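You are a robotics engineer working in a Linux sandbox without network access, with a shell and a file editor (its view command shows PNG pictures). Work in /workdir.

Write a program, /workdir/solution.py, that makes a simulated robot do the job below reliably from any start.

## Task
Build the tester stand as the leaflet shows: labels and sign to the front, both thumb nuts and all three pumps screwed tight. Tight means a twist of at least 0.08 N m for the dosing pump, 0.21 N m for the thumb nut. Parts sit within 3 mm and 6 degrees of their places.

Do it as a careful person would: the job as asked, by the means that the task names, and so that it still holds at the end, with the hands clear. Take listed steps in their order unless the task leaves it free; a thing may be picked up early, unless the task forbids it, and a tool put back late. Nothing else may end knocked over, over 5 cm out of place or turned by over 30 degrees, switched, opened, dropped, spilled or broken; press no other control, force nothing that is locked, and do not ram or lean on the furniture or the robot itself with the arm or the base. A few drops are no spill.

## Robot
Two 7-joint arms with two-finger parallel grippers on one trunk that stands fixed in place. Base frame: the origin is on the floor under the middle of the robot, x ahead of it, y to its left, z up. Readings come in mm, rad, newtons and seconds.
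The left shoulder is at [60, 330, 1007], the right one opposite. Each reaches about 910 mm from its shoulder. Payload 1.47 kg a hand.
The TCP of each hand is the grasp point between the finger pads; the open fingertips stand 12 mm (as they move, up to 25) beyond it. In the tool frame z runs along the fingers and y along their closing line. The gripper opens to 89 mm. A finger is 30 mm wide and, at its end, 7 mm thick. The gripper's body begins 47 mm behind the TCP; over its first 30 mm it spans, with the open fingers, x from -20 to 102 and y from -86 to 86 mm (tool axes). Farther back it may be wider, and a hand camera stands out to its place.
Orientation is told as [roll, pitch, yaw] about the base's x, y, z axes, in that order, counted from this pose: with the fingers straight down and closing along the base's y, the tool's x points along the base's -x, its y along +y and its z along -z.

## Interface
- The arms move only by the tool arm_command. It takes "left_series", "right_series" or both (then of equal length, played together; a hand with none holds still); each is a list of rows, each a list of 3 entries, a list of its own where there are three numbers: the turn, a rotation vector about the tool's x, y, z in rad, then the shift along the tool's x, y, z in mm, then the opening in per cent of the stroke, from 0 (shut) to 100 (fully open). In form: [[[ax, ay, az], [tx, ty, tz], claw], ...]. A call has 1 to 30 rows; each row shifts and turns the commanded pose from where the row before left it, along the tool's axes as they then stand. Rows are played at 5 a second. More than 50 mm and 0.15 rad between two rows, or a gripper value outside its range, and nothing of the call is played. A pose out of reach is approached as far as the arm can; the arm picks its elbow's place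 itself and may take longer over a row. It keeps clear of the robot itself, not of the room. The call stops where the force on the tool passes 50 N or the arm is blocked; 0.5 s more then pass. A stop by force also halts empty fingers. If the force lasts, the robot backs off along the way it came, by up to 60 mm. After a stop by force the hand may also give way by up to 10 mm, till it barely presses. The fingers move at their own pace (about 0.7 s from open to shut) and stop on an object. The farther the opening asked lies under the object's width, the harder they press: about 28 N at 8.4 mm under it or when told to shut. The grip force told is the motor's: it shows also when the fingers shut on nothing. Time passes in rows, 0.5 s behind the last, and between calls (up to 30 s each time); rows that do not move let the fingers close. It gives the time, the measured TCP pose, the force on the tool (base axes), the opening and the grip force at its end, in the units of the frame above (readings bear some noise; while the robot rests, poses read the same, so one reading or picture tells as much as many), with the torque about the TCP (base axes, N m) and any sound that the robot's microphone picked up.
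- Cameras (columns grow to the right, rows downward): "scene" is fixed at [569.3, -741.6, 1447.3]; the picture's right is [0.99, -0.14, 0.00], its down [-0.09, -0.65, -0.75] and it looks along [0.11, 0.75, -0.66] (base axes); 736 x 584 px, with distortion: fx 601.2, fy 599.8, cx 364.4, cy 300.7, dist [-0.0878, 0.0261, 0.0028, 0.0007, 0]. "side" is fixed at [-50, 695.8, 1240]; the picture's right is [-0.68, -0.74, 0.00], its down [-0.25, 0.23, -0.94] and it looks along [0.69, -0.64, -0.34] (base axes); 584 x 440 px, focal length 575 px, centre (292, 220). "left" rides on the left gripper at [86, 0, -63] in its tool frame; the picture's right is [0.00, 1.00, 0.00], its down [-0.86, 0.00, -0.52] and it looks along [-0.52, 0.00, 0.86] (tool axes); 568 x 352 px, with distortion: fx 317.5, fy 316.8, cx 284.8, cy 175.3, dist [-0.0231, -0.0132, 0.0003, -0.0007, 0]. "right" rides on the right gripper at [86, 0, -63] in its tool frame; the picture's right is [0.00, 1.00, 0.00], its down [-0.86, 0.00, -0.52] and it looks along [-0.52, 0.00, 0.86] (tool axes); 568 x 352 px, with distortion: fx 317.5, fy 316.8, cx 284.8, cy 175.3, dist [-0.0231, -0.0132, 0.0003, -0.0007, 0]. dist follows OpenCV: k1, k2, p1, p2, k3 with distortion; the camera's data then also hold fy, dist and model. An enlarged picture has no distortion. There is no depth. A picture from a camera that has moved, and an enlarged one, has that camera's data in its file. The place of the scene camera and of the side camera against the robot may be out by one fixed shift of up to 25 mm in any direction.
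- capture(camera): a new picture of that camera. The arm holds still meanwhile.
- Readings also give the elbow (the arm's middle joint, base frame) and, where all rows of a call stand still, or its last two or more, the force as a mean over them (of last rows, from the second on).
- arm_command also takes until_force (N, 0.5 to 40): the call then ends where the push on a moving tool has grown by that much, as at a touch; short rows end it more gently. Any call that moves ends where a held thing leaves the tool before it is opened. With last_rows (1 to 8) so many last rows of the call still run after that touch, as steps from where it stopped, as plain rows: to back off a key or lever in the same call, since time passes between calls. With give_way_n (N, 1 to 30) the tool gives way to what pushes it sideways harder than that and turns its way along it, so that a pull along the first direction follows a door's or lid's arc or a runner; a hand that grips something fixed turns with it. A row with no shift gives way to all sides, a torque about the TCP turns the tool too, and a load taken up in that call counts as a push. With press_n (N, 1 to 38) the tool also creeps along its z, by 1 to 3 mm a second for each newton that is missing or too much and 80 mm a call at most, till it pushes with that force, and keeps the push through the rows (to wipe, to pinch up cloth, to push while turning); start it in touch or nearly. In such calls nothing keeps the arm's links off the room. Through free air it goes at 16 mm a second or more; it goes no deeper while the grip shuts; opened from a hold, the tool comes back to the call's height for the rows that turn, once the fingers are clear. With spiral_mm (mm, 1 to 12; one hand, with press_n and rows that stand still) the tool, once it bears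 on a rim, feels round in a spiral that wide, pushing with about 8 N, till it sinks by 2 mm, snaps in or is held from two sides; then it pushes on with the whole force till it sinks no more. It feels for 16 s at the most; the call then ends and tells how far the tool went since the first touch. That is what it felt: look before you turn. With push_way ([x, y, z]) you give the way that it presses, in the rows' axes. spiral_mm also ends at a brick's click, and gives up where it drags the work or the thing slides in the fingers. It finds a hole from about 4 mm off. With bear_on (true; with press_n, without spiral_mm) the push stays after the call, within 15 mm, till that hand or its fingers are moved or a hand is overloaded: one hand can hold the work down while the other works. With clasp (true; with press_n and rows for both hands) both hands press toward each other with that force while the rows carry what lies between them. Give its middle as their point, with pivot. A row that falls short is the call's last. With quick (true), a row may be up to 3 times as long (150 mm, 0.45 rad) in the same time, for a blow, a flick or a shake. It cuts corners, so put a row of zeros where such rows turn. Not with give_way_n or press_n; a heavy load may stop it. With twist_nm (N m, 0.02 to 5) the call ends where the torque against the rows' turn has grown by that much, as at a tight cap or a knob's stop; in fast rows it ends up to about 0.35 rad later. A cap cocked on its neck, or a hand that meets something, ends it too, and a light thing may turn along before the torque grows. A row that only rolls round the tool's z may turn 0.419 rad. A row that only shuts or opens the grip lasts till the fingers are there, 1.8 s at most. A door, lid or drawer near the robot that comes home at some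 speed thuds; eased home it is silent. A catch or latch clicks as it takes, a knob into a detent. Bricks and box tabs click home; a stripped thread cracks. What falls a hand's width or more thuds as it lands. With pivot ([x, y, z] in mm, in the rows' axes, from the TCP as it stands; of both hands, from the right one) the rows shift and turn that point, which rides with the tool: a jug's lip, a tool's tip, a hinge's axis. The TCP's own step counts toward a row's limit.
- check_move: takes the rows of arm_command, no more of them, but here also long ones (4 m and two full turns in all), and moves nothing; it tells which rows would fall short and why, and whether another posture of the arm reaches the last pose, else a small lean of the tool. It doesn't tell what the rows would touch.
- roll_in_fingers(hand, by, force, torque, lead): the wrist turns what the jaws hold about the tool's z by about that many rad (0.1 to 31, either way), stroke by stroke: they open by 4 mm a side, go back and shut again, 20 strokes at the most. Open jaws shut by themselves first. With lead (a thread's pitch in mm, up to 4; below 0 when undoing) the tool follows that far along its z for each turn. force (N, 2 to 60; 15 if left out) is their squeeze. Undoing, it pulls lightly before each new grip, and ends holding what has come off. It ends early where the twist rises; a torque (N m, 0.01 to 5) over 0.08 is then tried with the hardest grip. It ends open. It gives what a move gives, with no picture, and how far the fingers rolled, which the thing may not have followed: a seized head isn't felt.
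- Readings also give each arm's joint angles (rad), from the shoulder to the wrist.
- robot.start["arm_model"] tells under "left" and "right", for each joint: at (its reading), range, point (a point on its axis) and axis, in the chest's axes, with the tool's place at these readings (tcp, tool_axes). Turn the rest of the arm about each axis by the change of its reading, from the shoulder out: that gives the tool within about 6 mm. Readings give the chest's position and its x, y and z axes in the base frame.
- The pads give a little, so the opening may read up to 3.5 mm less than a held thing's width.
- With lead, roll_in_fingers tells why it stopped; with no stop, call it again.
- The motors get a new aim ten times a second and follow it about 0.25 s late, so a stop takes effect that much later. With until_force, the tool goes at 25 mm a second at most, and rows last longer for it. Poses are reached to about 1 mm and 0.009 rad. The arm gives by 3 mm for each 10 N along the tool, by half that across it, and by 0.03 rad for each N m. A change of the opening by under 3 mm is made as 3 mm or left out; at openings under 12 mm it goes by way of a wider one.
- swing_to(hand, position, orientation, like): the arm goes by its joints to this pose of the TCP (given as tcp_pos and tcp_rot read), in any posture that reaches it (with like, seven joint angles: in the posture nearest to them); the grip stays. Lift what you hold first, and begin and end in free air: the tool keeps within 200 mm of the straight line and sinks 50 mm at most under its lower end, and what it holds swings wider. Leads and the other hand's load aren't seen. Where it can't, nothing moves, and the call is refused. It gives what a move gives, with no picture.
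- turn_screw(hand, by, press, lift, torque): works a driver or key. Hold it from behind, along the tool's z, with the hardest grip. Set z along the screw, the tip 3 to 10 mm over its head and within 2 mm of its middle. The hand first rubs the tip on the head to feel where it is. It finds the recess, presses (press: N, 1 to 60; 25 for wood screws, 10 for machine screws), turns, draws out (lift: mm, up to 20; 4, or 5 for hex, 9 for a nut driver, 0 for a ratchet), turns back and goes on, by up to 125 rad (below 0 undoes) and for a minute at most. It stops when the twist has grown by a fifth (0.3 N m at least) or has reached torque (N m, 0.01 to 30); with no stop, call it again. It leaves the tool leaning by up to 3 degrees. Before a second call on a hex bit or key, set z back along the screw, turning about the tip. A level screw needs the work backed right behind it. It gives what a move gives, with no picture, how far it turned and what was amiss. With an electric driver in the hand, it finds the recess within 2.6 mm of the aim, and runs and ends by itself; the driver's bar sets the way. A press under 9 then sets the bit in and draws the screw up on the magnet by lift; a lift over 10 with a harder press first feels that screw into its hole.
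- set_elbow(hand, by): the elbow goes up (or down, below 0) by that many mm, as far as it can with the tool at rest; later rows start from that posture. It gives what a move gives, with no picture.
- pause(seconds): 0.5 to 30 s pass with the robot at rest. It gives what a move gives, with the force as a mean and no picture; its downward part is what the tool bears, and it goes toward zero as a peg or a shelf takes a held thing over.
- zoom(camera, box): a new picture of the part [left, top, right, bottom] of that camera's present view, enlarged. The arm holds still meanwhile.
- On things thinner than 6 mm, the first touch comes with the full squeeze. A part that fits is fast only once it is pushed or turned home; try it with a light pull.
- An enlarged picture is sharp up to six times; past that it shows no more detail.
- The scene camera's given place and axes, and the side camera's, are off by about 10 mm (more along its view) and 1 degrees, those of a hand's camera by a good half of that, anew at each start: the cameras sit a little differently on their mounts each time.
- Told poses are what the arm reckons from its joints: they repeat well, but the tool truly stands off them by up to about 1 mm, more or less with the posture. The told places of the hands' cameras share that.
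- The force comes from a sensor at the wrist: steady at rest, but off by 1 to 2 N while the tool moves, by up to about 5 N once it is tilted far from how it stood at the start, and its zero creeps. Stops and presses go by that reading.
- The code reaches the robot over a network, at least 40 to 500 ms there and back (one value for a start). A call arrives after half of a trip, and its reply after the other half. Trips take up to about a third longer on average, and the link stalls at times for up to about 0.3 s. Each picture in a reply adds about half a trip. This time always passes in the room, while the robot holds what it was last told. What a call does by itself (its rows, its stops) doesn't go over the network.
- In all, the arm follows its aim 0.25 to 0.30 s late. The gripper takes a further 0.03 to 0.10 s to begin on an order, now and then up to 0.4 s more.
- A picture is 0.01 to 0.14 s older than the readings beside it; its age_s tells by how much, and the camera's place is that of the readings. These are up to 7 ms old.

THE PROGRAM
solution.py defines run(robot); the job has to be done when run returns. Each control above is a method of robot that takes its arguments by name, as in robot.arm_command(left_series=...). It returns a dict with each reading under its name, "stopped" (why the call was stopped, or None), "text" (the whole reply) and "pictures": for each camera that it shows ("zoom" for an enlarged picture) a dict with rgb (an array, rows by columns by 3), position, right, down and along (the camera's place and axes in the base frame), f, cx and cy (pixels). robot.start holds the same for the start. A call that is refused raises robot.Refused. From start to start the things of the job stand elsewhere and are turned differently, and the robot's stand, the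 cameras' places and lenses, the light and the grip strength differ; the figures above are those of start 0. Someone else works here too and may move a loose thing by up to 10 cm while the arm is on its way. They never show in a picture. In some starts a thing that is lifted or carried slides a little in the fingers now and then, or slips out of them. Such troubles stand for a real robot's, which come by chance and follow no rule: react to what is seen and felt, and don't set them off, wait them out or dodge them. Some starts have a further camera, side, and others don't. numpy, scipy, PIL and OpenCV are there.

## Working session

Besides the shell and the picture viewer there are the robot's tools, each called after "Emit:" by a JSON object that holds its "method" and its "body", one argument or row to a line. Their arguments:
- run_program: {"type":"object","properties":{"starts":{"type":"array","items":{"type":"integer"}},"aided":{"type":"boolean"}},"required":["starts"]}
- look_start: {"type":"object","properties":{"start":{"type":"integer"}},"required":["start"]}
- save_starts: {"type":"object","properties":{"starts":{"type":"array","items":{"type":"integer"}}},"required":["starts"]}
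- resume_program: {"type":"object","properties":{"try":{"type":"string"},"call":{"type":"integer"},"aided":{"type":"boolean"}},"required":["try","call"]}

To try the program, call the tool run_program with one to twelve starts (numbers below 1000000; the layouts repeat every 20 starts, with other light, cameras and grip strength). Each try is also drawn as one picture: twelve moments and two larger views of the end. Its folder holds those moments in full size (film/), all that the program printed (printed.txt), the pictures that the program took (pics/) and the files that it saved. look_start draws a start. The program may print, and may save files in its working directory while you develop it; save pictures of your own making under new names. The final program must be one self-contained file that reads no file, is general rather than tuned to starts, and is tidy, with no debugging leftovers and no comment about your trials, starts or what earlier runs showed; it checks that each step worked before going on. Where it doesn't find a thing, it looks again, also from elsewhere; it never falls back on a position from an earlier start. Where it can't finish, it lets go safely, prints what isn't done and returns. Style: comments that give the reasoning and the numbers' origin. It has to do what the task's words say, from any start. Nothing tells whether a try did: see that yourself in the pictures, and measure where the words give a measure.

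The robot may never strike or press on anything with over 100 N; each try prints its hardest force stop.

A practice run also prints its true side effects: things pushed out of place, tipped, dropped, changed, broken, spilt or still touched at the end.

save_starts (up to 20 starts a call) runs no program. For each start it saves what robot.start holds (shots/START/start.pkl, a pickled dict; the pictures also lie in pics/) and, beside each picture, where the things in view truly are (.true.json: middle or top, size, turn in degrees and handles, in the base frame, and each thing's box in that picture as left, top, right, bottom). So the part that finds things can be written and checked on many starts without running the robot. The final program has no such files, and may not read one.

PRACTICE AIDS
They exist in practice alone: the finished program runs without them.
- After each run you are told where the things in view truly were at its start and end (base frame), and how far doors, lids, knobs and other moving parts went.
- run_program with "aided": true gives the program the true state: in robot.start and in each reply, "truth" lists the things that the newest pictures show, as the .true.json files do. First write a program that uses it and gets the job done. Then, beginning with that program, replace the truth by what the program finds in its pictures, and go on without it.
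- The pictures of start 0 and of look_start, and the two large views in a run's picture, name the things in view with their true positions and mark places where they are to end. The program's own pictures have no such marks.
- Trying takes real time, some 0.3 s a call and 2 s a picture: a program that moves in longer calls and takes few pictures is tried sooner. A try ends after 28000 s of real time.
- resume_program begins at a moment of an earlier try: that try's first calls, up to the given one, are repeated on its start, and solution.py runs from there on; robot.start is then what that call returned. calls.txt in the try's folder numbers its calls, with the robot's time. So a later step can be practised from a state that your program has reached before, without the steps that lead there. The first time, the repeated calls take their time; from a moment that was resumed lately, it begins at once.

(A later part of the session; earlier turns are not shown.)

```bash
cd /workdir; sed -n 290,315p src/g_job.py; cat src/a_geom.py src/c_parts.py
```

```text
        for _ in range(TRIES):
            try:
                return step(part, *arguments)
            except Trouble as trouble:
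                print("trouble:", trouble)
                self.recover(part)
        raise Hopeless("the %s could not be fitted" % part.name)

    def put_in(self, part, seats):
        seat = self.insert(part, seats)
        self.let_go(part, self.base, seat)
        self.check(part)

    def check(self, part):
        """Look at a part that has been let go, in doubt from more sides. It has to be where it was put."""
        seat, shots = part.pose, []
        for yaw in (0, 40, -40):
            shots += self.view(part.place()(part.middle), yaw, 55, 260)
            self.align(shots)
            others, spread = self.things(), (1.5, 1.5, 3, 2, part.play, 4 * (part.period > 0))
            part.lost = not recognised(shots, part, others, self.bench, refine(shots, part, others, spread, (5, 3, 2)))
            seen, part.pose = part.place(), seat
            off = np.linalg.norm((seen(part.middle) - part.place()(part.middle))[:2])
            rise = (seen(part.corners) - part.place()(part.corners))[:, 2].max()
            note("check", part.name, part.lost, round(off, 1), round(rise, 1), part.place().inv @ seen)
            if not part.lost and max(off, rise) < SHORT:
import collections
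import functools
import itertools
import math
from typing import NamedTuple

import cv2
import numpy as np
from scipy.optimize import linprog
from scipy.spatial.transform import Rotation

EX, EY, EZ = np.eye(3)
DOWN = np.diag([-1.0, 1.0, -1.0])      # tool axes at roll = pitch = yaw = 0


def vec(*a):
    return np.array(a, float)


def unit(v):
    return v / (np.linalg.norm(v, axis=-1, keepdims=True) + 1e-12)


def turn(rotvec):
    return Rotation.from_rotvec(rotvec).as_matrix()


def turn_of(R):
    return Rotation.from_matrix(R).as_rotvec()


def rz(deg):
    return turn(EZ * math.radians(deg))


def rx(deg):
    return turn(EX * math.radians(deg))


def ry(deg):
    return turn(EY * math.radians(deg))


def wrap(deg, period=360.0):
    return (deg + period / 2) % period - period / 2


class Pose:
    """A rigid frame: place p (mm) and axes R (columns)."""

    def __init__(self, p=(0, 0, 0), R=None):
        self.p = np.array(p, float)
        self.R = np.eye(3) if R is None else np.array(R, float)

    def __matmul__(self, other):
        return Pose(self.R @ other.p + self.p, self.R @ other.R)

    def __call__(self, points):
        return np.asarray(points, float) @ self.R.T + self.p

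    def __repr__(self):
        return "(%.1f, %.1f, %.1f; yaw %.1f, tilt %.1f)" % (*self.p, self.yaw, self.tilt)

    @property
    def inv(self):
        return Pose(-self.R.T @ self.p, self.R.T)

    @property
    def yaw(self):
        return math.degrees(math.atan2(-self.R[0, 1], self.R[1, 1]))

    @property
    def tilt(self):
        return math.degrees(math.acos(min(1.0, abs(self.R[2, 2]))))

    def shifted(self, d):
        return Pose(self.p + d, self.R)

    def up(self, h):
        return self.shifted(EZ * h)

    def drawn(self, h):
        """A tool's pose, moved up by h in the plane of its pads: along what lies between them."""
        return self.shifted(h * unit(EZ - self.R[2, 1] * self.R[:, 1]))

    def nudged(self, d):
        """Shifted by d[:3] and turned about its own origin by d[3:], both in the parent's axes."""
        return Pose(self.p + d[:3], turn(d[3:]) @ self.R)


def angle_between(a, b):
    """The turn from one pose to another, in degrees."""
    return math.degrees(np.linalg.norm(turn_of(a.R.T @ b.R)))


def hand_axes(yaw, lean=0.0):
    """Tool axes for a yaw and a lean about the closing line; a positive lean lowers the camera's side."""
    return rz(yaw) @ ry(-lean) @ DOWN


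# --------------------------------------------------------------------------------------------
# The parts. Sizes (mm) are measured on the kit. A model has its origin in the middle of the
# face that it stands on; in the finished stand all models have x to the back and z up.
# --------------------------------------------------------------------------------------------

# Tones are logarithms, so that a change of light or a colour cast shifts the bench's tone and a
# part's by the same amount. The 10 grey levels that are added keep the grain of dark areas small.

def ratio(rgb, over, under):
    return np.log((rgb[..., over] + 10) / (rgb[..., under] + 10))


def dark(rgb):
    return -np.log(rgb.mean(-1) + 10)


def white(rgb):
    return np.log(rgb[..., 2] + 10)


def bluish(rgb):
    return ratio(rgb, 2, 1)


def green(rgb):
    return ratio(rgb, 1, 0)


def orange(rgb):
    return ratio(rgb, 0, 1)


def yellow(rgb):
    return ratio(rgb, 1, 2) - 2 * np.maximum(np.abs(ratio(rgb, 0, 1) - 0.2) - 0.25, 0)


def tip_reach(width):
    """How far the fingertips stand beyond the TCP. They swing on links of 55 mm: 12 open, 24 shut."""
    return 12 + math.sqrt(55 ** 2 - (35.5 - (88.8 - width) / 2) ** 2) - math.sqrt(55 ** 2 - 35.5 ** 2)


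def dip(lean):
    """How far the lower corner of a leaning fingertip, 30 mm wide, lies under its middle."""
    return 15 * math.sin(math.radians(abs(lean)))


def finger_solids(width):
    """Pads, fingers, their backs and the knuckles, in the tool's frame."""
    tip, solids = tip_reach(width), []
    for s in (1, -1):
        y = width / 2 + 0.17
        solids += [Box((-15.6, 13), (s * y, s * (y + 2)), (tip - 36, tip - 1.3)),
                   Box((-15, 15), (s * (y + 2), s * (y + 6.9)), (tip - 38, tip - 2.5)),
                   Box((-10, 10), (s * (y + 3), s * (y + 12)), (tip - 60, tip - 7), drawn=False),
                   Box((-17, 17), (s * (y + 2), s * (y + 20)), (tip - 75, tip - 36), drawn=False)]
    return solids


def walls(x, y, half_x, half_y, top, foot=12.0, thickness=3.5):
    """The four walls round a pocket."""
    xs, ys, zs = (x - half_x, x + half_x), (y - half_y, y + half_y), (foot, top)
    long = (ys[0] - thickness, ys[1] + thickness)
    return [Box((xs[0] - thickness, xs[0]), long, zs, 0.6), Box((xs[1], xs[1] + thickness), long, zs, 0.6),
            Box(xs, (ys[0] - thickness, ys[0]), zs, 0.6), Box(xs, (ys[1], ys[1] + thickness), zs, 0.6)]


RECESS, ROW, SLOT = -41.2, 10.0, 57.1       # x of the base's recess, its row of pockets and posts, its slot
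POCKETS = {"yellow": 72.0, "green": 0.0, "orange": -72.0}     # their y, in the leaflet's order of colours
STUDS = (-126.0, 126.0)
FLOOR, SHOULDER, STUD_TOP = 14.0, 96.0, 123.0       # heights of the pockets' floors, the plate's seat, the studs
NECK_TOP = 104.0        # a bottle's height


class Part(Thing):
    """A part of the kit, with what it takes to find and to handle it."""

    contrast = (0.0, 9.0)   # how far (from, to) its colour lies above the bench's in its tone
    period = 360            # degrees after which its outline repeats
    fixture = 0.0           # height above the bench at which it is laid out
    width = 0.0             # what the opening reads while it is held
    depth = 0.0             # how far it sinks into its seat, or into the fixture that it comes in
    rim = 6.0               # height above its seat of the lowest rim that it may catch on
    play = 0.5              # degrees that it may lean while it sits there
    foot = (0, 0, 0)        # the point that enters the seat first
    sway = 2.5              # degrees that it may turn in the fingers; one picture can't tell for a small round part
    misses = 0              # how often it has missed its seat
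    lost = False            # it is not where its pose says
    home = None             # where it was laid out
    stances = [Pose()]      # how it may come to lie on a level top when it is dropped
    rests = [Pose()]        # how it may be put aside on the bench

    def __init__(self, *model, **options):
        super().__init__(*model, **options)
        self.body = surface([s for s in self.solids if s.own], 5.0)     # points all over what has its colour
        self.holds = self.grips(), self.odd_grips()
        self.failures = collections.Counter()       # for each hand and grip, how often it has come to nothing

    @property
    def opening(self):
        """6 mm to either side: well over the cameras' error, and narrow enough between two bottles."""
        return self.width + 12

    def grip(self, tips, yaw, lean=0.0):
        """The tool's pose in the part's frame, from the point between the fingertips."""
        return Pose(tips, hand_axes(yaw, lean)) @ Pose((0, 0, -tip_reach(self.width)))

    def grips(self):
        """The usual grips, the best first."""
        return []

    def odd_grips(self):
        """Grips for when it lies so that none of those will do."""
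        return []


class Thread(NamedTuple):
    """How a part is screwed on."""

    start: float        # mm above its seat at which the thread takes
    pitch: float
    tips: float         # mm above its seat at which the fingertips take it for each stroke
    facet: float        # degrees from its own yaw to where the pads lie flat on it
    symmetry: int       # degrees after which the fingers fit it again
    lift: float         # mm that the open hand has to rise to turn back
    pace: float         # degrees to a row
    span: float         # degrees to a stroke at most
    snug: float         # N m that end a stroke: above the reading's wavering of 0.1
    enough: float       # N m that it has to hold: what the task asks, and 0.03 for the reading's error
    tight: float        # N m that it is brought to if the fingers don't slip first

    @property
    def length(self):
        """Degrees from where it takes to where it is tight."""
        return 360 * self.start / self.pitch


class Base(Part):
    contrast, period = (0.3, 9.0), 180

    def __init__(self):
        solids = [Box((-68, 68), (-145, 145), (3.3, 13.4), 1.0)]
        solids += walls(RECESS, 0, 18.7, 95.6, 20) + walls(SLOT, 0, 2.33, 80.2, 29.8)
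        for y in POCKETS.values():
            solids += walls(ROW, y, 22.46, 22.46, 36)
        for y in STUDS:
            solids += [Rod(ROW, y, 7.8, (12, SHOULDER), drawn=False), Rod(ROW, y, 4, (SHOULDER, STUD_TOP), drawn=False)]
        super().__init__("base", solids, white, creases=True)


class Tray(Part):
    contrast, period, width, depth = (0.5, 9.0), 180, 2.7, 6.0

    def __init__(self):
        super().__init__("drip tray", [Box((-18, 18), (-95, 95), (0, 18), 2.0)], dark)
        self.bulk = walls(0, 0, 15.5, 92.5, 18, 0, 2.5) + [Box((-18, 18), (-95, 95), (0, 2.5))]

    def shade(self, rgb):
        """Its own shadow is darker than its rim (about 65 grey levels), but keeps the bench's warm hue."""
        return dark(np.maximum(rgb, 75)) + 4 * ratio(rgb, 2, 0)

    def grips(self):
        """By a long wall, with the tips just above the recess's rim: there is no room beside the tray.

        The grip is off the middle toward the camera, which then sees the tray's near end.
        """
        return [self.grip((x, y * side, 8 + dip(lean)), -90 * side, lean)
                for lean in (0, -15) for y in (32, 65) for x in (-17, 17) for side in (1, -1)]

    def odd_grips(self):
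        return [self.grip((x, y, 6 + dip(lean)), yaw, lean)
                for y in (0, 32, -32, 65, -65) for lean in (0, -15, 15, -30) for x in (-17, 17) for yaw in (90, -90)]


class Bottle(Part):
    contrast, period, width, depth, rim = (0.55, 9.0), 90, 42.4, 22.0, 22.0
    rests = [Pose()] + [Pose((0, 0, 21.4), ry(90) @ rz(roll)) for roll in (0, 90, 180, 270)]
    stances = rests[:2]

    def __init__(self, colour, tone):
        self.label = Box((-21.45, -21.4), (-16.9, 16.9), (25.6, 70.9), own=0, drawn=False)
        solids = [Box((-21.4, 21.4), (-21.4, 21.4), (0, 81.3), 2.8), Rod(0, 0, 10.45, (80, NECK_TOP)),
                  Rod(0, 0, 7.5, (NECK_TOP, NECK_TOP + 0.05), own=0, drawn=False), self.label]
        super().__init__(colour + " bottle", solids, tone)

    def grips(self):
        return [self.grip((0, 0, 58), yaw, lean) for lean in (-16, -28, 0) for yaw in (180, 90, 270, 0)]

    def odd_grips(self):
        """A hand that leans by half a right angle takes it lying and sets it down standing."""
        return [self.grip((0, 0, z), yaw, lean) for z in (50, 68, 32)
                for lean in (45, -45, 55, -55, 35, -35, 16, 70, -70, 90, -90, -115) for yaw in (180, 90, 270, 0)]


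class Plate(Part):
    contrast, period, fixture, width, shiny = (0.13, 0.65), 180, 16.0, 48.1, True
    depth, rim = STUD_TOP - SHOULDER, FLOOR + NECK_TOP - SHOULDER

    def __init__(self):
        holes = [Rod(0, y, 12.7, (5, 5.05), own=0) for y in POCKETS.values()]
        holes += [Rod(0, y, 4.8, (5, 5.05), own=0) for y in STUDS]
        super().__init__("locking plate", [Box((-23.8, 23.8), (-139.9, 139.9), (0, 5), 0.3)] + holes, bluish)

    def grips(self):
        """In the middle, the tips' lower corner 3 mm above the board of its rest."""
        return [self.grip((0, 0, -9 + dip(lean)), yaw, lean) for lean in (-12, -16, -20) for yaw in (90, -90)]

    def odd_grips(self):
        """Flat on the bench, the pads get less than 3 mm of its edges, and only with an upright hand."""
        tips = [(-7 + dip(lean), lean) for lean in (0, -12, 12, -24, 24, -36, 36, -50)] + [(-2, 0), (1.1, 0)]
        return [self.grip((0, side * y, z), yaw, lean) for y in (0, 35, 70, 105, 125) for side in (1, -1)[:1 + (y > 0)]
                for z, lean in tips for yaw in (90, -90)]


class Nut(Part):
    """Its thread takes with the hub down only."""

    contrast, period, width, depth, rim, sway, shiny = (0.45, 9.0), 0, 26.5, STUD_TOP - SHOULDER - 5, 14.0, 0.0, True
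    thread = Thread(start=7.5, pitch=1.25, tips=6.5, facet=0.0, symmetry=45, lift=0.0, pace=20.0, span=360.0,
                    snug=0.2, enough=0.24, tight=0.3)
    flipped = Pose((0, 0, 17), rx(180))
    stances = [Pose(), flipped, Pose((0, 0, 13), ry(90))]
    # On its edge it has to be let go a little above the bench, as the fingers' corners stand out by 2 mm.
    rests = [Pose(), flipped] + [Pose((0, 0, 16.5), ry(90) @ rz(yaw)) for yaw in range(0, 360, 45)]

    def __init__(self, name):
        solids = [Rod(0, 0, 13.76, (5.2, 17)), Rod(0, 0, 7.5, (0, 5.2)),
                  Rod(0, 0, 3.75, (17, 17.05), own=0), Rod(0, 0, 3.75, (-0.05, 0), own=0)]
        super().__init__(name, solids, yellow, step=2.0)

    def grips(self):
        return [self.grip((0, 0, 4.6), yaw) for yaw in (180, 150, 210, 120, 240, 90, 270, 60, 300, 30, 330)]

    def odd_grips(self):
        """From either end, with the pads' lower corner just short of its axis: they cover 6 mm of the rim there.

        At -55 degrees the hand can give it a quarter turn, so it is turned over in two moves.
        """
        def leaning(lean, short, height=2.2):
            return self.grip((np.sign(lean) * (15 * math.cos(math.radians(lean)) - short), 0, height + dip(lean)), 0, lean)

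        grips = [end @ leaning(lean, short) for lean in (0, -15, 15, -30, 30, -55) for end, short in ((Pose(), 6), (self.flipped, 2))]
        grips += [self.grip((4 * np.sign(lean), 0, 11), 0, lean) for lean in (-90, 90, -110, 70)]      # across its axis
        grips += [end @ leaning(lean, 0, z) for lean in (0, -45) for end, z in ((Pose(), 9), (self.flipped, 4))]     # in a hollow
        return [Pose(R=rz(yaw)) @ grip for grip in grips for yaw in range(0, 360, 45)]


class Pump(Part):
    """Its origin is under the collar; the nozzle points along -x."""

    contrast, fixture, width, depth, sway, foot = (0.5, 9.0), 92.0, 31.0, 83.0, 0.0, (0, 0, -78)
    # The collar has a rib every 15 degrees. Taken on the crests, it rolls off them in the fingers.
    thread = Thread(start=6.0, pitch=3.0, tips=5.0, facet=7.5, symmetry=180, lift=50.0, pace=11.0, span=200.0,
                    snug=0.11, enough=0.11, tight=0.15)
    stances = [Pose((0, 0, 15.5), ry(90) @ rz(roll)) for roll in (115, -115, 60, -60, 0)]
    rests = stances[:2]     # lying, the nozzle on the bench

    def __init__(self, name):
        solids = [Rod(0, 0, 15.5, (0, 16), 1.0), Rod(0, 0, 4.8, (15, 27.7)), Rod(0, 0, 11.7, (26.7, 38), 1.5),
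                  Box((-28.4, 0), (-3.8, 3.8), (32, 38), 1.0),
                  Rod(0, 0, 5.5, (-18, 0), own=0, drawn=False), Rod(0, 0, 2, (-78, 0), own=0, drawn=False)]
        super().__init__(name, solids, dark, step=2.0)

    def grips(self):
        """By the collar, the nozzle between the fingers, the tips' lower corner 2.5 mm above the rack."""
        return [self.grip((0, 0, 2.5 + dip(lean)), yaw + self.thread.facet, lean)
                for lean in (-6, -12, -18, -24) for yaw in (180, 0)]

    def odd_grips(self):
        """Aslant or across the collar, just past its axis, wherever the nozzle leaves room for the fingers."""
        grips = [self.grip((0, 0, 6), yaw, lean) @ Pose((0, 0, 2.5))
                 for lean in (45, -45, 55, -55, 35, 70, -70, 90, -90, -115, 0, -20, 20) for yaw in np.arange(0, 360, 7.5)]
        nozzle, fingers = self.solids[3], surface(finger_solids(self.width), 3.0)
        return [grip for grip in grips if nozzle.distance(grip(fingers)).min() > 1.0]


class Sign(Part):
    contrast, period, fixture, width, depth, play = (0.5, 9.0), 180, 6.0, 4.2, 22.0, 1.4
    foot = (0, -80, 0)      # the corner under the grip
    rests = []

    def __init__(self):
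        super().__init__("sign", [Box((-2, 2), (-80, 80), (0, 190), 0.5)], bluish)

    def grips(self):
        """By the top edge. The hand leans along the edge, or the slot would be out of the arm's reach."""
        return [self.grip((0, -63, 166), 90, -50)]
```

```bash
cd /workdir; cat src/d_arm.py src/f_scene.py
```

```text
# --------------------------------------------------------------------------------------------
# One arm
# --------------------------------------------------------------------------------------------

STROKE = 88.8           # full opening, as it reads
WRIST = 247.0           # from the TCP back to the sixth joint's axis (arm model)
WRIST_OFFSET = 76.0     # from that axis sideways to the seventh joint's (arm model)
REACH = 646.0           # upper arm plus forearm are 648.7 in the arm model; the elbow must not go straight
NEAREST = 180.0         # nor may it fold up fully
ROLL_LIMIT = 168.0      # the last joint ends at 175 degrees
SHORT_OF = "it fell short of its pose"


class Trouble(Exception):
    """A step did not go as it should. The message says what was seen or felt."""


class Hopeless(Exception):
    """Trouble that another try will not mend."""


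class Hand:
    """An arm with its gripper and camera. Moves are given as poses and sent as rows from the measured pose."""

    def __init__(self, robot, name):
        self.robot, self.name, self.side = robot, name, 1 if name == "left" else -1
        self.shoulder = vec(*robot.start["chest position"]) + vec(60, 330 * self.side, 0)
        self.offset = np.zeros(3)       # added to the told place, so that both arms agree on where things are
        self.read(robot.start)
        self.opening, self.load = STROKE, None
        self.idle = 0.0                 # what the torque about the vertical read before the last grip: its zero creeps
        picture = robot.start["pictures"][name]
        axes = np.array([picture["right"], picture["down"], picture["along"]], float).T
        self.mount = self.pose.inv @ Pose(picture["position"], Rotation.from_matrix(axes).as_matrix())

    def read(self, reply):
        angles = Rotation.from_euler("xyz", reply[self.name + "_tcp_rot"])
        self.pose = Pose(self.offset + reply[self.name + "_tcp_pos"], angles.as_matrix() @ DOWN)
        self.force, self.moment = vec(*reply[self.name + "_wrist_force"]), vec(*reply[self.name + "_moment"])
        self.width, self.joints = reply[self.name + "_width"], reply[self.name + "_joint angles"]
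        self.elbow = self.offset + reply[self.name + "_elbow"]

    def rebase(self, shift, shots):
        """Shift all that this arm has told and will tell about its place."""
        self.offset, self.shoulder, self.pose = self.offset + shift, self.shoulder + shift, self.pose.shifted(shift)
        for shot in shots:
            shot.tool = shot.tool.shifted(shift * (shot.hand is self))

    def look(self):
        return Shot(self.robot.capture(camera=self.name)["pictures"][self.name], self)

    # Reach. The shoulder's three joints meet in a point, so all depends on the way from there to the wrist.

    def to_wrist(self, pose):
        """That way, in the tool's axes."""
        return pose.R.T @ (pose.p - self.shoulder) - WRIST * EZ

    def stretch(self, pose):
        """How far apart the shoulder and the forearm's end have to be."""
        x, y, z = self.to_wrist(pose)
        return math.hypot(z, math.hypot(x, y) - WRIST_OFFSET)

    def roll(self, pose):
        """The last joint's angle in degrees: 0 with the camera on the side away from the shoulder."""
        x, y, _ = self.to_wrist(pose)
        roll = math.degrees(math.atan2(y, x))
        if pose is self.pose:       # near the joint's ends only its reading tells which end it is
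            roll += 360 * round((self.side * math.degrees(self.joints[6]) - roll) / 360)
        return roll

    @property
    def flipped(self):
        """Whether the wrist has bent over to its other side, where `roll` and `stretch` don't hold."""
        return self.joints[5] < 0

    def reaches(self, pose):
        return NEAREST <= self.stretch(pose) <= REACH + 0.5 and abs(self.roll(pose)) <= ROLL_LIMIT

    def foot(self):
        """The point that has to keep to its path, in the tool's frame: the load's foot, or the fingertips."""
        return self.load.pose(self.load.foot) if self.load else EZ * tip_reach(self.width)

    def eased(self, pose, about=None):
        """The pose, tipped toward the shoulder by as little as it takes to come within reach (30 degrees at most).

        It tips about a point in the tool's frame, the foot if none is given.
        """
        if self.stretch(pose) <= REACH:
            return pose
        about, axis = pose(self.foot() if about is None else about), unit(np.cross(pose(-WRIST * EZ) - self.shoulder, EZ))
        low, high, best = 0.0, math.radians(30), pose
        for _ in range(9):
            tip = turn(axis * (low + high) / 2)
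            tipped = Pose(about + tip @ (pose.p - about), tip @ pose.R)
            if self.stretch(tipped) <= REACH:
                high, best = (low + high) / 2, tipped
            else:
                low = (low + high) / 2
        return best

    def manages(self, pose, play, about):
        """Whether the arm comes to a pose with the tool tipped by no more than `play` degrees."""
        eased = self.eased(pose, about)
        return self.reaches(eased) and angle_between(pose, eased) <= play

    # Moves

    def line(self, start, goal, step, angle):
        """Eased poses along a straight line. They turn about the vertical the way that the last joint allows."""
        _, _, qz, qw = Rotation.from_matrix(goal.R @ start.R.T).as_quat()
        twist = 2 * math.degrees(math.atan2(qz, qw))
        twist += 360 * round((self.roll(goal) - self.roll(start) - twist) / 360)
        rest = turn_of(start.R.T @ rz(-twist) @ goal.R)
        n = max(np.linalg.norm(goal.p - start.p) / step, math.hypot(twist, math.degrees(np.linalg.norm(rest))) / angle)
        shares = np.linspace(0, 1, max(1, math.ceil(n)) + 1)[1:]
        return [self.eased(Pose(start.p + (goal.p - start.p) * t, rz(twist * t) @ start.R @ turn(rest * t)))
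                for t in shares]

    def play(self, poses, **options):
        """Send poses as rows, 30 to a call. Gives the reason if the arm stopped."""
        claw, rows = 100 * min(max(self.opening / STROKE, 0), 1), []
        for a, b in zip([self.pose] + poses, poses):
            spin, shift = turn_of(a.R.T @ b.R), a.R.T @ (b.p - a.p)
            limit = 0.41 if np.abs(spin[:2]).max() < 1e-6 else 0.148        # of a row, as is the 50 mm
            n = max(1, math.ceil(max(np.linalg.norm(spin) / limit, np.linalg.norm(shift) / 49)))
            rows += [[(spin / n).tolist(), (turn(-spin * k / n) @ shift / n).tolist(), claw] for k in range(n)]
        for first in range(0, len(rows), 30):
            reply = self.robot.arm_command(**{self.name + "_series": rows[first:first + 30]}, **options)
            self.read(reply)
            if reply["stopped"] or "out of reach" in reply["text"]:
                return reply["stopped"] or SHORT_OF
        return None

    def go(self, *goals, step=40.0, angle=7.5, **options):
        """Go through poses. A row that stands still at each lets the arm, which lags by 0.3 s, get there."""
        poses = []
        for a, b in zip((self.pose,) + goals, goals):
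            poses += self.line(a, b, step, angle)
            poses += poses[-1:]
        return self.play(poses, **options)

    def move(self, *goals, **pace):
        """Go where nothing should be in the way."""
        stopped = self.go(*goals, **pace)
        if stopped:
            raise Trouble("the %s hand stopped: %s" % (self.name, stopped))

    def settle(self, goal, tolerance=0.6):
        """Go to a pose. Friction in the joints leaves about 0.5 mm by chance, so a miss is tried again.

        A miss of over 2.5 mm means that something is in the way, and trying again would press on it.
        """
        goal, point = self.eased(goal), self.foot()
        self.move(goal, step=15.0)
        for _ in range(3):
            if not tolerance < np.linalg.norm(goal(point) - self.pose(point)) < 2.5:
                break
            self.move(goal)

    def feel(self, goal, force=4.0):
        """Go to a pose gently; True if something is in the way.

        The force reading wavers in motion and ends some moves in free air, so a touch counts only if a
        second, slower try from 2 mm back ends at the same place.
        """
        way, last, step = unit(goal.p - self.pose.p), None, 4.0
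        for _ in range(8):
            stopped = self.go(goal, step=step, until_force=force)
            if not stopped:
                return False
            if "as was asked" not in stopped:
                raise Trouble("the %s hand stopped: %s" % (self.name, stopped))
            if last is not None and (self.pose.p - last) @ way < 1.0:
                break
            last, step = self.pose.p, 2.0
            self.move(self.pose.shifted(-2 * way))
        return True

    def press(self, force, **options):
        """Push straight down."""
        self.play([self.pose] * 3, press_n=force, push_way=(self.pose.R.T @ -EZ).tolist(), **options)

    def twist(self, degrees, pace, wait=0, **options):
        """Turn the tool clockwise about its own axis, `pace` degrees to a row, after `wait` rows that stand still."""
        n = max(1, math.ceil(abs(degrees) / pace))
        return self.play([self.pose @ Pose(R=rz(degrees * k / n)) for k in [0] * wait + [*range(1, n + 1), n]], **options)

    def set_opening(self, opening):
        self.opening = opening
        self.play([self.pose])

    def swing(self, goal):
        """Go to a pose by the joints, into the posture with the elbow up in which `roll` and `stretch` hold."""
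        x, y, _ = goal.p - self.shoulder
        like = [-self.side * math.atan2(y, x), 0.2, 0.0, 1.6, 0.0, 1.3, self.side * math.radians(self.roll(goal))]
        angles = Rotation.from_matrix(goal.R @ DOWN).as_euler("xyz")
        try:
            self.read(self.robot.swing_to(hand=self.name, position=(goal.p - self.offset).tolist(),
                                          orientation=angles.tolist(), like=like))
        except self.robot.Refused as refusal:
            raise Trouble("the %s arm can't swing there: %s" % (self.name, refusal))

    def viewpoint(self, target, yaw, slope, distance):
        """The tool pose from which the camera looks at a point, `slope` degrees off straight down."""
        axes = hand_axes(yaw, slope - 31)       # the camera is tipped 31 degrees toward the fingers
        return Pose(target - axes @ (self.mount.p + distance * self.mount.R[:, 2]), axes)


# --------------------------------------------------------------------------------------------
# The bench: what stands where, how the hands get about, and where they look
# --------------------------------------------------------------------------------------------

MARGIN = 15.0           # kept from everything on free paths; the arm strays by a few mm at speed
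FRONT = 500.0           # the bench's front edge
BENCH = 740.0           # the bench's height as a first guess; the survey measures it under the base


def hand_solids(width):
    """The gripper with its camera and wrist, in the tool's frame, measured on pictures of it."""
    half, tip = width / 2, tip_reach(width)
    span = max(60, half + 42)
    solids = [Box((-20, 20), (-span, span), (-78, -40)), Box((20, 102), (-25, 25), (-100, -47)),
              Box((-53, 53), (-60, 60), (-150, -78)), Rod(0, 0, 55, (-250, -150))]
    for s in (1, -1):
        for low, high, thickness in ((0, 6, 9), (6, 40, 16), (40, 50, 27), (50, 64, 40)):
            solids.append(Box((-15, 15), (s * half, s * (half + thickness)), (tip - high, tip - low)))
    return solids


@functools.lru_cache(maxsize=None)
def hand_points(width):
    """Points on the hand: close on the fingers' ends, which pass walls of 3.5 mm, wider apart elsewhere."""
    return np.concatenate([surface([s], 3.2 if s.hi[2] > 0 else 9.0) for s in hand_solids(width)])


class Scene:
    def __init__(self, robot):
        self.hands = [Hand(robot, "left"), Hand(robot, "right")]
        self.bench = BENCH
        self.base, self.tray, self.plate, self.sign = Base(), Tray(), Plate(), Sign()
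        self.bottles = {"yellow": Bottle("yellow", yellow), "green": Bottle("green", green),
                        "orange": Bottle("orange", orange)}
        self.nuts = [Nut("thumb nut") for _ in STUDS]
        self.pumps = [Pump("dosing pump") for _ in POCKETS]
        # In the order in which they are looked for: a large part hides a small one of its colour.
        self.parts = [self.sign, *self.bottles.values(), self.plate, self.tray, *self.pumps, *self.nuts]
        self.fixtures, self.parked = [], set()

    def things(self):
        return [p for p in [self.base] + self.parts if p.pose is not None and not p.lost] + self.fixtures

    def stand(self):
        return [self.base] + [p for p in self.parts if p.holder is self.base and not p.lost]

    def other(self, hand):
        return self.hands[hand is self.hands[0]]

    # Keeping clear

    def obstacles(self, hand, but=None):
        """What a hand may run into. The far end of the bench isn't surveyed, so it counts as taken."""
        room = [Box((FRONT - 20, 1500), (-1000, 1000), (self.bench - 40, self.bench)), Box((890, 1500), (-1000, 1000), (0, 1500))]
        things = [t for t in self.things() if t.holder is not hand and t is not but] + [Thing("room", room, pose=Pose())]
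        other = self.other(hand)
        if other in self.parked or other.load not in (None, but):       # else it will go aside first
            forearm = other.pose(-WRIST * EZ) - other.elbow
            axes = turn(unit(np.cross(EZ, forearm)) * math.acos(unit(forearm)[2]))
            things += [Thing("other hand", hand_solids(other.width), pose=other.pose),
                       Thing("other arm", [Rod(0, 0, 75, (0, np.linalg.norm(forearm) + 50))], pose=Pose(other.elbow, axes))]
        return things

    def clearances(self, hand, poses, opening, but=None, loaded=True):
        """For each pose, the gap between the hand with its load and all else, up to a little over the margin."""
        cloud = hand_points(round(opening))
        if hand.load and loaded:
            cloud = np.concatenate([cloud, hand.load.pose(surface(hand.load.solids, 6.0))])
        points = np.array([pose(cloud) for pose in poses])
        gaps = np.full(len(poses), MARGIN + 5)
        lows, highs = points.min(1), points.max(1)
        for thing in self.obstacles(hand, but):
            corners = thing.place()(thing.corners)
            low, high = corners.min(0) - MARGIN - 5, corners.max(0) + MARGIN + 5
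            for i in np.flatnonzero(((highs > low) & (lows < high)).all(1)):
                near = points[i][((points[i] > low) & (points[i] < high)).all(1)]
                if len(near):
                    gaps[i] = min(gaps[i], thing.distance(near).min())
        return gaps

    def route(self, hand, goal):
        """Poses to go through to a goal: the cheapest way that keeps the margin, over things or before them."""
        start, opening = hand.pose, hand.width if hand.load else max(hand.width, hand.opening)

        def cost(way):
            """Its length. With a load that counts the more, the farther this would fall and the nearer the edge it is."""
            points = np.array([pose(hand.foot()) for pose in (start,) + way])
            x, _, z = (points[1:] + points[:-1]).T / 2
            # A thing that falls over ends up to its own height and some 60 mm away.
            risk = (z - self.bench) / 50 + np.maximum(FRONT + 60 + hand.load.hi[2] - x, 0) / 25 if hand.load else 0 * x
            return np.linalg.norm(np.diff(points, axis=0), axis=1) @ (1 + risk)

        ways = [(goal,)]
        for rise in (0, 25, 55, 100, 160):
            top = max(start.p[2], goal.p[2]) + rise
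            for lane in (900, 650, 610, 570, 480):
                out, before = (Pose((min(p.p[0], lane), p.p[1], top), p.R) for p in (start, goal))
                ways.append((out, before, goal))
                if hand.load and not rise:      # away from the edge first, or low along the lane and up only before the goal
                    for first in (out, out.shifted(EX * np.clip(before.p[0] - out.p[0], 0, 70))):
                        ways += [(first, before, goal)]
                        ways += [(first.up(-h), before.up(-h), before, goal) for h in np.arange(top - start.p[2], 20, -25)]
        ends = self.clearances(hand, [start, hand.eased(goal)], opening)
        best, best_way = -MARGIN / 2, None
        for way in sorted(ways, key=cost):
            poses = [p for a, b in zip((start,) + way, way) for p in hand.line(a, b, 18.0, 9.0)]
            if not all(hand.reaches(p) for p in poses[1:]):
                continue
            # The ends may lie closer to things than the margin; it is asked for by degrees from there.
            needed = np.full(len(poses), MARGIN)
            for end, gap in zip((start, goal), ends):
                away = np.array([np.linalg.norm(p.p - end.p) + angle_between(p, end) for p in poses])
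                needed = np.minimum(needed, gap - 1 + 0.2 * away)
            spare = (self.clearances(hand, poses, opening) - needed).min()
            if spare > best:
                best, best_way = spare, way
            if spare >= 0:
                break
        if best_way is None:
            raise Trouble("the %s hand has no clear way" % hand.name)
        return best_way

    def travel(self, hand, goal):
        """Bring a hand to a pose on a clear way. The other one, if it is empty, goes aside first."""
        if not self.other(hand).load:
            self.park(self.other(hand))
        if not hand.load and (hand.flipped or max(abs(hand.joints[0]), abs(hand.joints[2])) > 1.9):
            self.park(hand)
        for first in (True, False):
            self.parked.discard(hand)
            try:
                return hand.move(*self.route(hand, goal), step=30.0 if hand.load else 45.0)
            except Trouble as trouble:
                if not (first and hand.flipped and SHORT_OF in str(trouble)):
                    raise
                self.park(hand)

    def park(self, hand):
        """To the hand's own side, before the bench and above the tallest part.

        The first and third joint wind up against each other when the upper arm passes the vertical,
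        till one is at its end. Here there is room to unwind them, and to bring a flipped wrist back.
        """
        if hand not in self.parked:
            rest = Pose(hand.shoulder + vec(420, 70 * hand.side, 15), hand_axes(180))
            hand.move(*self.route(hand, Pose(rest.p, hand.pose.R) if hand.flipped else rest), step=45.0)
            if hand.flipped or abs(hand.joints[2]) > 1.0 or angle_between(hand.pose, rest) > 5:
                hand.swing(rest)
            self.parked.add(hand)

    # Looking

    def view(self, target, yaw, slope, distance):
        """A list of one shot of a point from about this direction; empty if no free hand gets there."""
        hands = sorted((h for h in self.hands if not h.load), key=lambda h: np.linalg.norm(h.shoulder - target) + 150 * (h in self.parked))
        for off in (0, 15, -15, 30, -30):
            for hand in hands:
                pose = hand.viewpoint(target, yaw + off, slope, distance)
                if hand.manages(pose, 0.0, EZ) and self.clearances(hand, [pose], STROKE)[0] > MARGIN:
                    hand.opening = STROKE
                    try:
                        self.travel(hand, pose)
                    except Trouble:
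                        continue
                    return [hand.look()]
        return []

    def survey(self):
        """Find the base, calibrate both hand cameras on it, and find the parts.

        Nothing is known yet, so these views are all from above the height of the tallest part.
        """
        shots = []
        for hand in self.hands:
            pose = hand.viewpoint(vec(630, 290 * hand.side, BENCH + 50), 12 * hand.side, 44, 380)
            hand.swing(pose)
            hand.move(pose)
            shots.append(hand.look())
        for hand in self.hands:
            side = hand.side
            hand.move(hand.viewpoint(vec(690, 0, BENCH + 30), 0, 33, 300))
            views = [hand.look()]
            find_fingers(hand, [s for s in shots + views if s.hand is hand])
            if self.base.pose is None:
                found = candidates(views, self.base, [Pose((0, 0, BENCH))], [], BENCH)
                if not found:
                    raise Trouble("the base is not in the middle of the bench")
                self.base.pose = found[0][1]
            for point, yaw, slope in (((-15, 0, 30), 150, 14), ((-10, 20 * side, 30), -100, 33)):
                hand.move(hand.viewpoint(self.base.pose(point), yaw * side, slope, 260))
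                views.append(hand.look())
            first = self.base.pose
            if calibrate(hand, views, self.base, []) < SURE:
                raise Trouble("the base does not look as it should")
            if hand is self.hands[1]:
                # The arms may differ by 4 mm on where the base is. All places are kept as the first one has them.
                hand.rebase(first.p - self.base.pose.p, shots + views)
                self.base.pose = first
            hand.move(hand.pose.shifted(vec(-60, 0, 60)), hand.viewpoint(vec(640, 290 * side, BENCH + 50), 100 * side, 25, 330))
            shots += [views[1], hand.look()]
            self.park(hand)
        self.bench = self.base.pose.p[2]
        for part in self.parts:
            part.pose = find(shots, part, self.things(), self.bench)
            part.lost = part.pose is None
        for part in self.parts:
            if part.lost:
                self.locate(part)
        self.set_fixtures()
        for bottle in self.bottles.values():
            self.read_label(bottle, shots)

    def set_fixtures(self):
        """The plate's rest, the sign's holder and the pumps' rack lie under the parts that come in them."""
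        for part in self.parts:
            part.home = part.pose
        row = sorted((pump.pose.p for pump in self.pumps), key=lambda p: p[1])
        along = row[-1] - row[0]
        rack = Pose(np.mean(row, 0), rz(math.degrees(math.atan2(-along[0], along[1]))))
        self.fixtures = [
            Thing("rest", [Box((-27, 27), (-122, 122), (-16, -12)), Box((-24, 24), (100, 108), (-12, 0)),
                           Box((-24, 24), (-108, -100), (-12, 0))], pose=self.plate.pose),
            Thing("holder", [Box((-12, 12), (-90, 90), (-6, 22)), Box((-12, 12), (-100, 100), (-6, 0))], pose=self.sign.pose),
            Thing("rack", [Box((-20, 20), (-100, 100), (-92, 0)), Box((-20, 20), (-116, 116), (-92, -86))], pose=rack)]

    def locate(self, part):
        """Find a part anew, however it lies: round its last place, along the whole bench, then all that from other sides."""
        spots = [vec(640, y, self.bench) for y in (-400, -200, 0, 200, 400)]
        if part.pose is not None:
            last = vec(*part.place()(part.middle)[:2], self.bench)
            spots = [last] + sorted(spots, key=lambda p: np.linalg.norm(p - last))
        part.holder, part.pose, part.lost = None, None, True
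        if isinstance(part, Bottle):
            part.label.drawn = False
        # On the bench, on the base or another low thing, on top of the stand, or in its fixture.
        stances = [stance.up(self.bench + height) for height in (0, FLOOR, SHOULDER + 5) for stance in part.stances]
        stances += [Pose((0, 0, self.bench + part.fixture))] * (part.fixture > 0)
        rounds = ((0, 35, 380), (100, 25, 350)), ((-50, 40, 300), (160, 15, 300)), ((30, 60, 300), (-90, 30, 300))
        for sides, spot in itertools.product(rounds, spots):
            side, others, tried = 1 if spot[1] > 0 else -1, self.things(), []
            shots = [shot for yaw, slope, distance in sides for shot in self.view(spot, yaw * side, slope, distance)]
            for _, rough in candidates(shots, part, stances, others, self.bench) if shots else []:
                if len(tried) == 3 or any(np.linalg.norm(rough(part.middle) - middle) < 60 for middle in tried):
                    continue
                tried.append(rough(part.middle))
                rough = find_fallen(shots, part, rough, others, self.bench)
                if rough is None:
                    continue
                # From afar, neither its height nor which way up it lies is sure.
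                part.pose, part.lost = rough, False
                distance = 170 + 0.4 * np.linalg.norm(part.hi - part.lo)
                closer = [shot for yaw in (60, -60, 170) for shot in self.view(rough(part.middle), yaw, 35, distance)]
                part.pose = find_fallen(closer + shots[:3 - len(closer)], part, rough, others, self.bench)
                part.lost = part.pose is None
                if not part.lost:
                    if isinstance(part, Bottle):
                        self.read_label(part, closer)
                    return
        part.pose = None
        raise Hopeless("the %s is nowhere to be seen" % part.name)

    def read_label(self, bottle, shots):
        """Turn a bottle's model to its label, looking at one side after another till that is seen."""
        bottle.label.drawn = False
        sides = [bottle.pose.R @ rz(90 * k) @ EX for k in range(4)]
        for yaw in sorted((math.degrees(math.atan2(y, x)) for x, y, _ in sides), key=abs) + [None]:
            if face_label(shots, bottle, self.things(), self.bench):
                bottle.label.drawn = True
                return
            if yaw is not None:
                closer = self.view(bottle.pose((0, 0, 50)), yaw, 45, 240)
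                if closer:
                    home_in(closer, bottle, bottle.pose, np.linspace(-12, 12, 7), self.things())
                shots = shots + closer
        raise Trouble("the label of the %s can't be seen" % bottle.name)
```

```bash
cd /workdir; cat dev/h1.py dev/h2.py dev/T dev/b.sh dev/final.sh; ls runs | tail -20
```

```text
# practice harness: let go of carried parts at random points, to exercise the recovery
import random
_DROPS = {}
_PLAN = dict(P={'drip tray': .4, 'bottle': .35, 'locking plate': .8, 'thumb nut': .8}, STEPS=7, FIRST=0)
_travel = Scene.travel
def _travel2(self, hand, goal):
    part = hand.load
    if part and not _DROPS:
        random.seed(repr(self.bottles['green'].home) + repr(hand.mount.p))
    if part and part not in _DROPS:
        p = [v for k, v in _PLAN['P'].items() if k in part.name]
        _DROPS[part] = bool(p) and random.random() < p[0]
    if not (part and _DROPS[part]):
        return _travel(self, hand, goal)
    _DROPS[part] = False
    cmd = hand.robot.arm_command
    class R:
        Refused = hand.robot.Refused
        def __getattr__(s, n): return getattr(real, n)
        def arm_command(s, **k):
            rows = k[hand.name + '_series']; i = random.randrange(max(1, len(rows) - 2)); claw = rows[0][2]
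            hand.robot = real
            cmd(**{hand.name + '_series': rows[:i] + [[a, b, 100] for a, b, _ in rows[i:i + 2]]})
            cmd(**{hand.name + '_series': [[[0, 0, 0], [0, 0, 0], 100]] * 3})
            r = dict(cmd(**{hand.name + '_series': [[[0, 0, 0], [0, 0, 0], claw]]}))
            r['stopped'] = 'HARNESS drop at %s' % np.round(r[hand.name + '_tcp_pos'])
            return r
    real = hand.robot; hand.robot = R()
    try: return _travel(self, hand, goal)
    finally: hand.robot = real
Scene.travel = _travel2
_steps = Job.steps
Job.steps = lambda self: list(_steps(self))[:_PLAN['STEPS']]
_loc = Scene.locate
def _loc2(self, part):
    _loc(self, part); _print('[%d] found' % _N[0], part.name, part.pose, np.round(part.pose.R[:, 2], 1))
Scene.locate = _loc2

# practice harness: take parts with a grip that differs from the one that the program believes, as after a slide
import random
_DONE = set()
_SIZE = {'drip tray': (6, 12), 'bottle': (19, 30), 'locking plate': (4, 12), 'thumb nut': (8, 15), 'dosing pump': (8, 10), 'sign': (12, 10)}
_pick0 = Job.pick
def _pick(self, part, hand, grip):
    if not _DONE: random.seed(repr(self.bottles['green'].home) + repr(hand.mount.p))
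    first = part not in _DONE; _DONE.add(part)
    if not first or random.random() > 0.6: return _pick0(self, part, hand, grip)
    slide, turn_ = [v for k, v in _SIZE.items() if k in part.name][0]
    for _ in range(30):
        s, a = random.uniform(0.3, 1) * slide, random.uniform(-1, 1) * turn_ * (random.random() < .6)
        pad = Pose((0, 0, tip_reach(part.width) - 8))
        g = (grip @ pad @ Pose(R=ry(a)) @ pad.inv).up(s)
        tool = part.place() @ g
        if hand.manages(tool, 0.3, EZ) and hand.manages(tool.up(part.depth + 8), 3, EZ) and self.clearances(hand, [tool.drawn(h) for h in (0, 25, 50)], part.opening, part, loaded=False).min() > 0.8: break
    else: return _pick0(self, part, hand, grip)
    _pick0(self, part, hand, g)
    part.pose = grip.inv; _TRUE[part] = g.inv
    print('HARNESS', part.name, 'slide %.0f turn %.0f' % (s, a))
Job.pick = _pick
_TRUE = {}
_sight0 = Job.sight
def _sight(self, part, closely):
    try: _sight0(self, part, closely)
    finally:
        if part in _TRUE: note('SIGHT error', part.name, _TRUE[part].inv @ part.pose)
Job.sight = _sight
#!/bin/bash
# T RUN FROM TO : compact trace between calls
awk -v a=$2 -v b=$3 '/^[0-9]+ /{n=$1} n>=a && n<=b' /workdir/runs/$1/trace.txt | grep -v "# arc\|# align None" | sed 's/ q\[[^]]*\]//; s/ t=[0-9.]*//; s/arm_ //; s/ cpu [0-9.]*//; s/stopped in row/row/; s/the force on the tool changed by as much as was asked.*/touch/' | { [ -n "$4" ] && cat || sed 's/ M\[[^]]*\]//'; } | cut -c1-190
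#!/bin/bash
cd /workdir; cat src/*.py dev/wrap.py "$@" > solution.py; python3 -c "import solution" && wc -l solution.py
#!/bin/bash
cd /workdir; cat src/*.py | grep -vP '^\s*note\(' > solution.py; python3 -c "import solution" && wc -l solution.py; grep -n "note(" solution.py
060_start28
060_start29
060_start3
060_start4
061_start0
061_start1
061_start2
061_start3
062_start0
062_start1
062_start2
062_start3
063_start132
063_start133
063_start134
063_start135
063_start136
063_start137
063_start138
063_start139
```

```bash
cd /workdir; for s in 135 136 137; do echo == $s; grep -n "HARNESS\|trouble\|SIGHT\|Given\|# plan dosing\|# drag" runs/063_start$s/trace.txt | sed -n '/dosing pump/,$p' | cut -c1-220 | head -30; done; head -5 runs/063_start135/trace.txt; grep -n "HARNESS" runs/063_start135/printed.txt
```

```text
== 135
519:   # plan dosing pump right grip (-2.5, -0.3, 28.5; yaw -172.5, tilt 6.0) tool (753.6, -370.8, 860.2; yaw -172.6, tilt 6.0) to (709.2, -71.8, 854.0; yaw 0.1, tilt 0.0) (706.7, -72.1, 882.5; yaw -172.4, tilt 6.0)
529:   # PRINT HARNESS dosing pump slide 5 turn 2
542:   # SIGHT error dosing pump (-0.1, 0.2, 0.3; yaw -0.0, tilt 2.0)
704:   # PRINT trouble: the fingers met something above the dosing pump
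797:   # plan dosing pump right grip (-2.5, -0.3, 28.5; yaw -172.5, tilt 6.0) tool (753.2, -300.7, 860.2; yaw -171.9, tilt 6.0) to (710.1, -0.4, 853.2; yaw 0.0, tilt 0.0) (707.6, -0.7, 881.7; yaw -172.5, tilt 6.0)
806:   # PRINT HARNESS dosing pump slide 4 turn 5
819:   # SIGHT error dosing pump (1.2, 0.3, -0.0; yaw 0.0, tilt 2.0)
900:   # plan dosing pump right grip (-5.1, -0.7, 29.7; yaw -172.5, tilt 12.0) tool (750.2, -231.2, 861.3; yaw -171.6, tilt 12.0) to (710.0, 71.8, 853.7; yaw 0.0, tilt 0.0) (705.0, 71.1, 883.4; yaw -172.5, tilt 12.0)
909:   # PRINT HARNESS dosing pump slide 6 turn 0
921:   # SIGHT error dosing pump (4.6, 0.9, -12.7; yaw -0.0, tilt 4.1)
922:   # PRINT trouble: the dosing pump has slid in the fingers
1048:   # PRINT trouble: no hand can bring the dosing pump from where it is to its place
1138:   # PRINT trouble: no hand can bring the dosing pump from where it is to its place
1224:   # PRINT trouble: no hand can bring the dosing pump from where it is to its place
1315:   # PRINT trouble: no hand can bring the dosing pump from where it is to its place
2234:   # PRINT trouble: no hand can bring the dosing pump from where it is to its place
2863:   # PRINT trouble: no hand can bring the dosing pump from where it is to its place
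2971:   # PRINT trouble: no hand can bring the dosing pump from where it is to its place
3846:   # PRINT trouble: no hand can bring the dosing pump from where it is to its place
4053:   # PRINT trouble: no hand can bring the dosing pump from where it is to its place
4055:   # PRINT Given up: the dosing pump could not be fitted. Not done: dosing pump, sign.
== 136
441:   # plan dosing pump right grip (-2.5, -0.3, 28.5; yaw -172.5, tilt 6.0) tool (752.8, -370.5, 860.4; yaw -173.0, tilt 6.0) to (711.1, -72.9, 854.5; yaw 0.2, tilt 0.0) (708.5, -73.3, 883.1; yaw -172.3, tilt 6.0)
451:   # PRINT HARNESS dosing pump slide 4 turn 1
457:   # SIGHT error dosing pump (2.0, 0.2, 3.4; yaw 0.0, tilt 1.2)
467:   # PRINT trouble: the dosing pump stopped 3.5 mm above its seat
469:   # plan dosing pump right grip (-4.3, -0.5, 29.2; yaw -172.5, tilt 6.0) tool (704.4, -74.6, 978.9; yaw -172.9, tilt 7.3) to (710.3, -72.9, 853.7; yaw 0.0, tilt 0.0) (706.0, -73.5, 882.8; yaw -172.5, tilt 6.0)
481:   # SIGHT error dosing pump (0.2, -0.0, -0.4; yaw 0.0, tilt 1.5)
553:   # plan dosing pump right grip (-2.5, -0.3, 28.5; yaw -172.5, tilt 6.0) tool (752.8, -300.6, 860.4; yaw -172.7, tilt 6.0) to (707.5, -1.8, 853.7; yaw -0.9, tilt 0.0) (704.9, -2.1, 882.2; yaw -173.4, tilt 6.0)
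562:   # PRINT HARNESS dosing pump slide 5 turn -0
575:   # SIGHT error dosing pump (0.6, 0.1, -0.2; yaw 0.0, tilt 1.8)
906:   # plan dosing pump right grip (-5.1, -0.7, 29.7; yaw -172.5, tilt 12.0) tool (750.1, -231.1, 861.6; yaw -172.2, tilt 12.0) to (709.3, 70.4, 853.8; yaw -1.0, tilt 0.0) (704.3, 69.8, 883.5; yaw -173.5, tilt 12.0)
915:   # PRINT HARNESS dosing pump slide 4 turn -7
921:   # SIGHT error dosing pump (0.8, 0.1, 3.2; yaw 0.1, tilt 7.5)
932:   # PRINT trouble: the dosing pump stopped 66.6 mm above its seat
934:   # plan dosing pump right grip (-7.7, -1.0, 29.6; yaw -172.5, tilt 12.0) tool (692.2, 59.8, 1041.2; yaw -172.2, tilt 17.5) to (709.1, 70.2, 853.7; yaw -1.0, tilt 0.0) (701.4, 69.3, 883.2; yaw -173.5, tilt 12.0)
945:   # SIGHT error dosing pump (0.4, 0.2, 1.2; yaw 0.0, tilt 2.6)
946:   # PRINT trouble: the dosing pump has slid in the fingers
948:   # PRINT trouble: the dosing pump can't be put down as it is held
949:   # PRINT trouble: the dosing pump can't be put down as it is held
950:   # PRINT trouble: the dosing pump can't be put down as it is held
951:   # PRINT trouble: the dosing pump can't be put down as it is held
952:   # PRINT trouble: the dosing pump can't be put down as it is held
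953:   # PRINT trouble: the dosing pump can't be put down as it is held
954:   # PRINT trouble: the dosing pump can't be put down as it is held
955:   # PRINT trouble: the dosing pump can't be put down as it is held
956:   # PRINT Given up: the dosing pump could not be fitted. Not done: dosing pump, sign.
== 137
550:   # plan dosing pump right grip (-2.5, -0.3, 28.5; yaw -172.5, tilt 6.0) tool (752.9, -369.3, 860.0; yaw -173.7, tilt 6.0) to (709.7, -71.3, 853.8; yaw 0.3, tilt 0.0) (707.2, -71.6, 882.4; yaw -172.2, tilt 6.0)
560:   # PRINT HARNESS dosing pump slide 4 turn 0
566:   # SIGHT error dosing pump (-0.1, 0.1, 1.2; yaw -0.0, tilt 0.0)
644:   # plan dosing pump right grip (-2.5, -0.3, 28.5; yaw -172.5, tilt 6.0) tool (752.9, -299.4, 860.0; yaw -173.2, tilt 6.0) to (710.2, 0.8, 854.1; yaw 0.2, tilt 0.0) (707.6, 0.4, 882.6; yaw -172.3, tilt 6.0)
653:   # PRINT HARNESS dosing pump slide 8 turn -1
666:   # SIGHT error dosing pump (-0.6, 0.0, 0.8; yaw -0.0, tilt 1.5)
743:   # plan dosing pump right grip (-5.1, -0.7, 29.7; yaw -172.5, tilt 12.0) tool (750.3, -229.8, 861.1; yaw -172.5, tilt 12.0) to (710.2, 72.8, 853.7; yaw 0.2, tilt 0.0) (705.2, 72.1, 883.3; yaw -172.3, tilt 12.0)
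752:   # PRINT HARNESS dosing pump slide 4 turn -5
764:   # SIGHT error dosing pump (1.6, 0.2, -3.9; yaw 0.0, tilt 3.3)
765:   # PRINT trouble: the dosing pump has slid in the fingers
767:   # PRINT trouble: the dosing pump can't be put down as it is held
861:   # PRINT trouble: no hand can bring the dosing pump from where it is to its place
995:   # PRINT trouble: no hand can bring the dosing pump from where it is to its place
1094:   # PRINT trouble: no hand can bring the dosing pump from where it is to its place
1253:   # PRINT trouble: no hand can bring the dosing pump from where it is to its place
1343:   # PRINT trouble: no hand can bring the dosing pump from where it is to its place
1437:   # PRINT trouble: no hand can bring the dosing pump from where it is to its place
1534:   # PRINT trouble: no hand can bring the dosing pump from where it is to its place
1629:   # PRINT trouble: no hand can bring the dosing pump from where it is to its place
1631:   # PRINT Given up: the dosing pump could not be fitted. Not done: dosing pump, sign.
1 t=1.6 swin l n=0  (466.3, 255.8, 1021.0; yaw 11.8, tilt 13.1) F[-0.2 -0.1  0.2] M[ 0.02 -0.03  0.01] w=88.8 q[0.7 -0.4 -0.4 2.3 -0.3 1.0 -2.5]
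2 t=2.6 arm_ l n=2  (467.3, 255.8, 1021.0; yaw 12.3, tilt 13.1) F[-0.1  0.   0. ] M[-0.01 -0.02  0.01] w=88.8 q[0.7 -0.4 -0.4 2.3 -0.3 1.0 -2.5]
3 t=0.0 capt l shot 0
4 t=4.3 swin r n=0  (467.6, -254.7, 1021.6; yaw -11.9, tilt 13.0) F[-0.3  0.5  0.2] M[-0.07 -0.03 -0.02] w=88.8 q[0.7 -0.4 -0.4 2.3 -0.3 1.0 -2.5]
5 t=5.4 arm_ r n=2  (467.9, -255.6, 1021.9; yaw -12.0, tilt 13.0) F[ 0.1  0.  -0.2] M[0.01 0.01 0.01] w=88.8 q[0.7 -0.4 -0.4 2.3 -0.3 1.0 -2.5]
1:[31] HARNESS drip tray slide 5 turn 1
2:[68] HARNESS yellow bottle slide 13 turn 14
4:[92] HARNESS green bottle slide 7 turn -0
5:[111] HARNESS locking plate slide 2 turn -0
6:[190] HARNESS thumb nut slide 4 turn 0
8:[296] HARNESS dosing pump slide 5 turn 2
10:[495] HARNESS dosing pump slide 4 turn 5
11:[562] HARNESS dosing pump slide 6 turn 0
```

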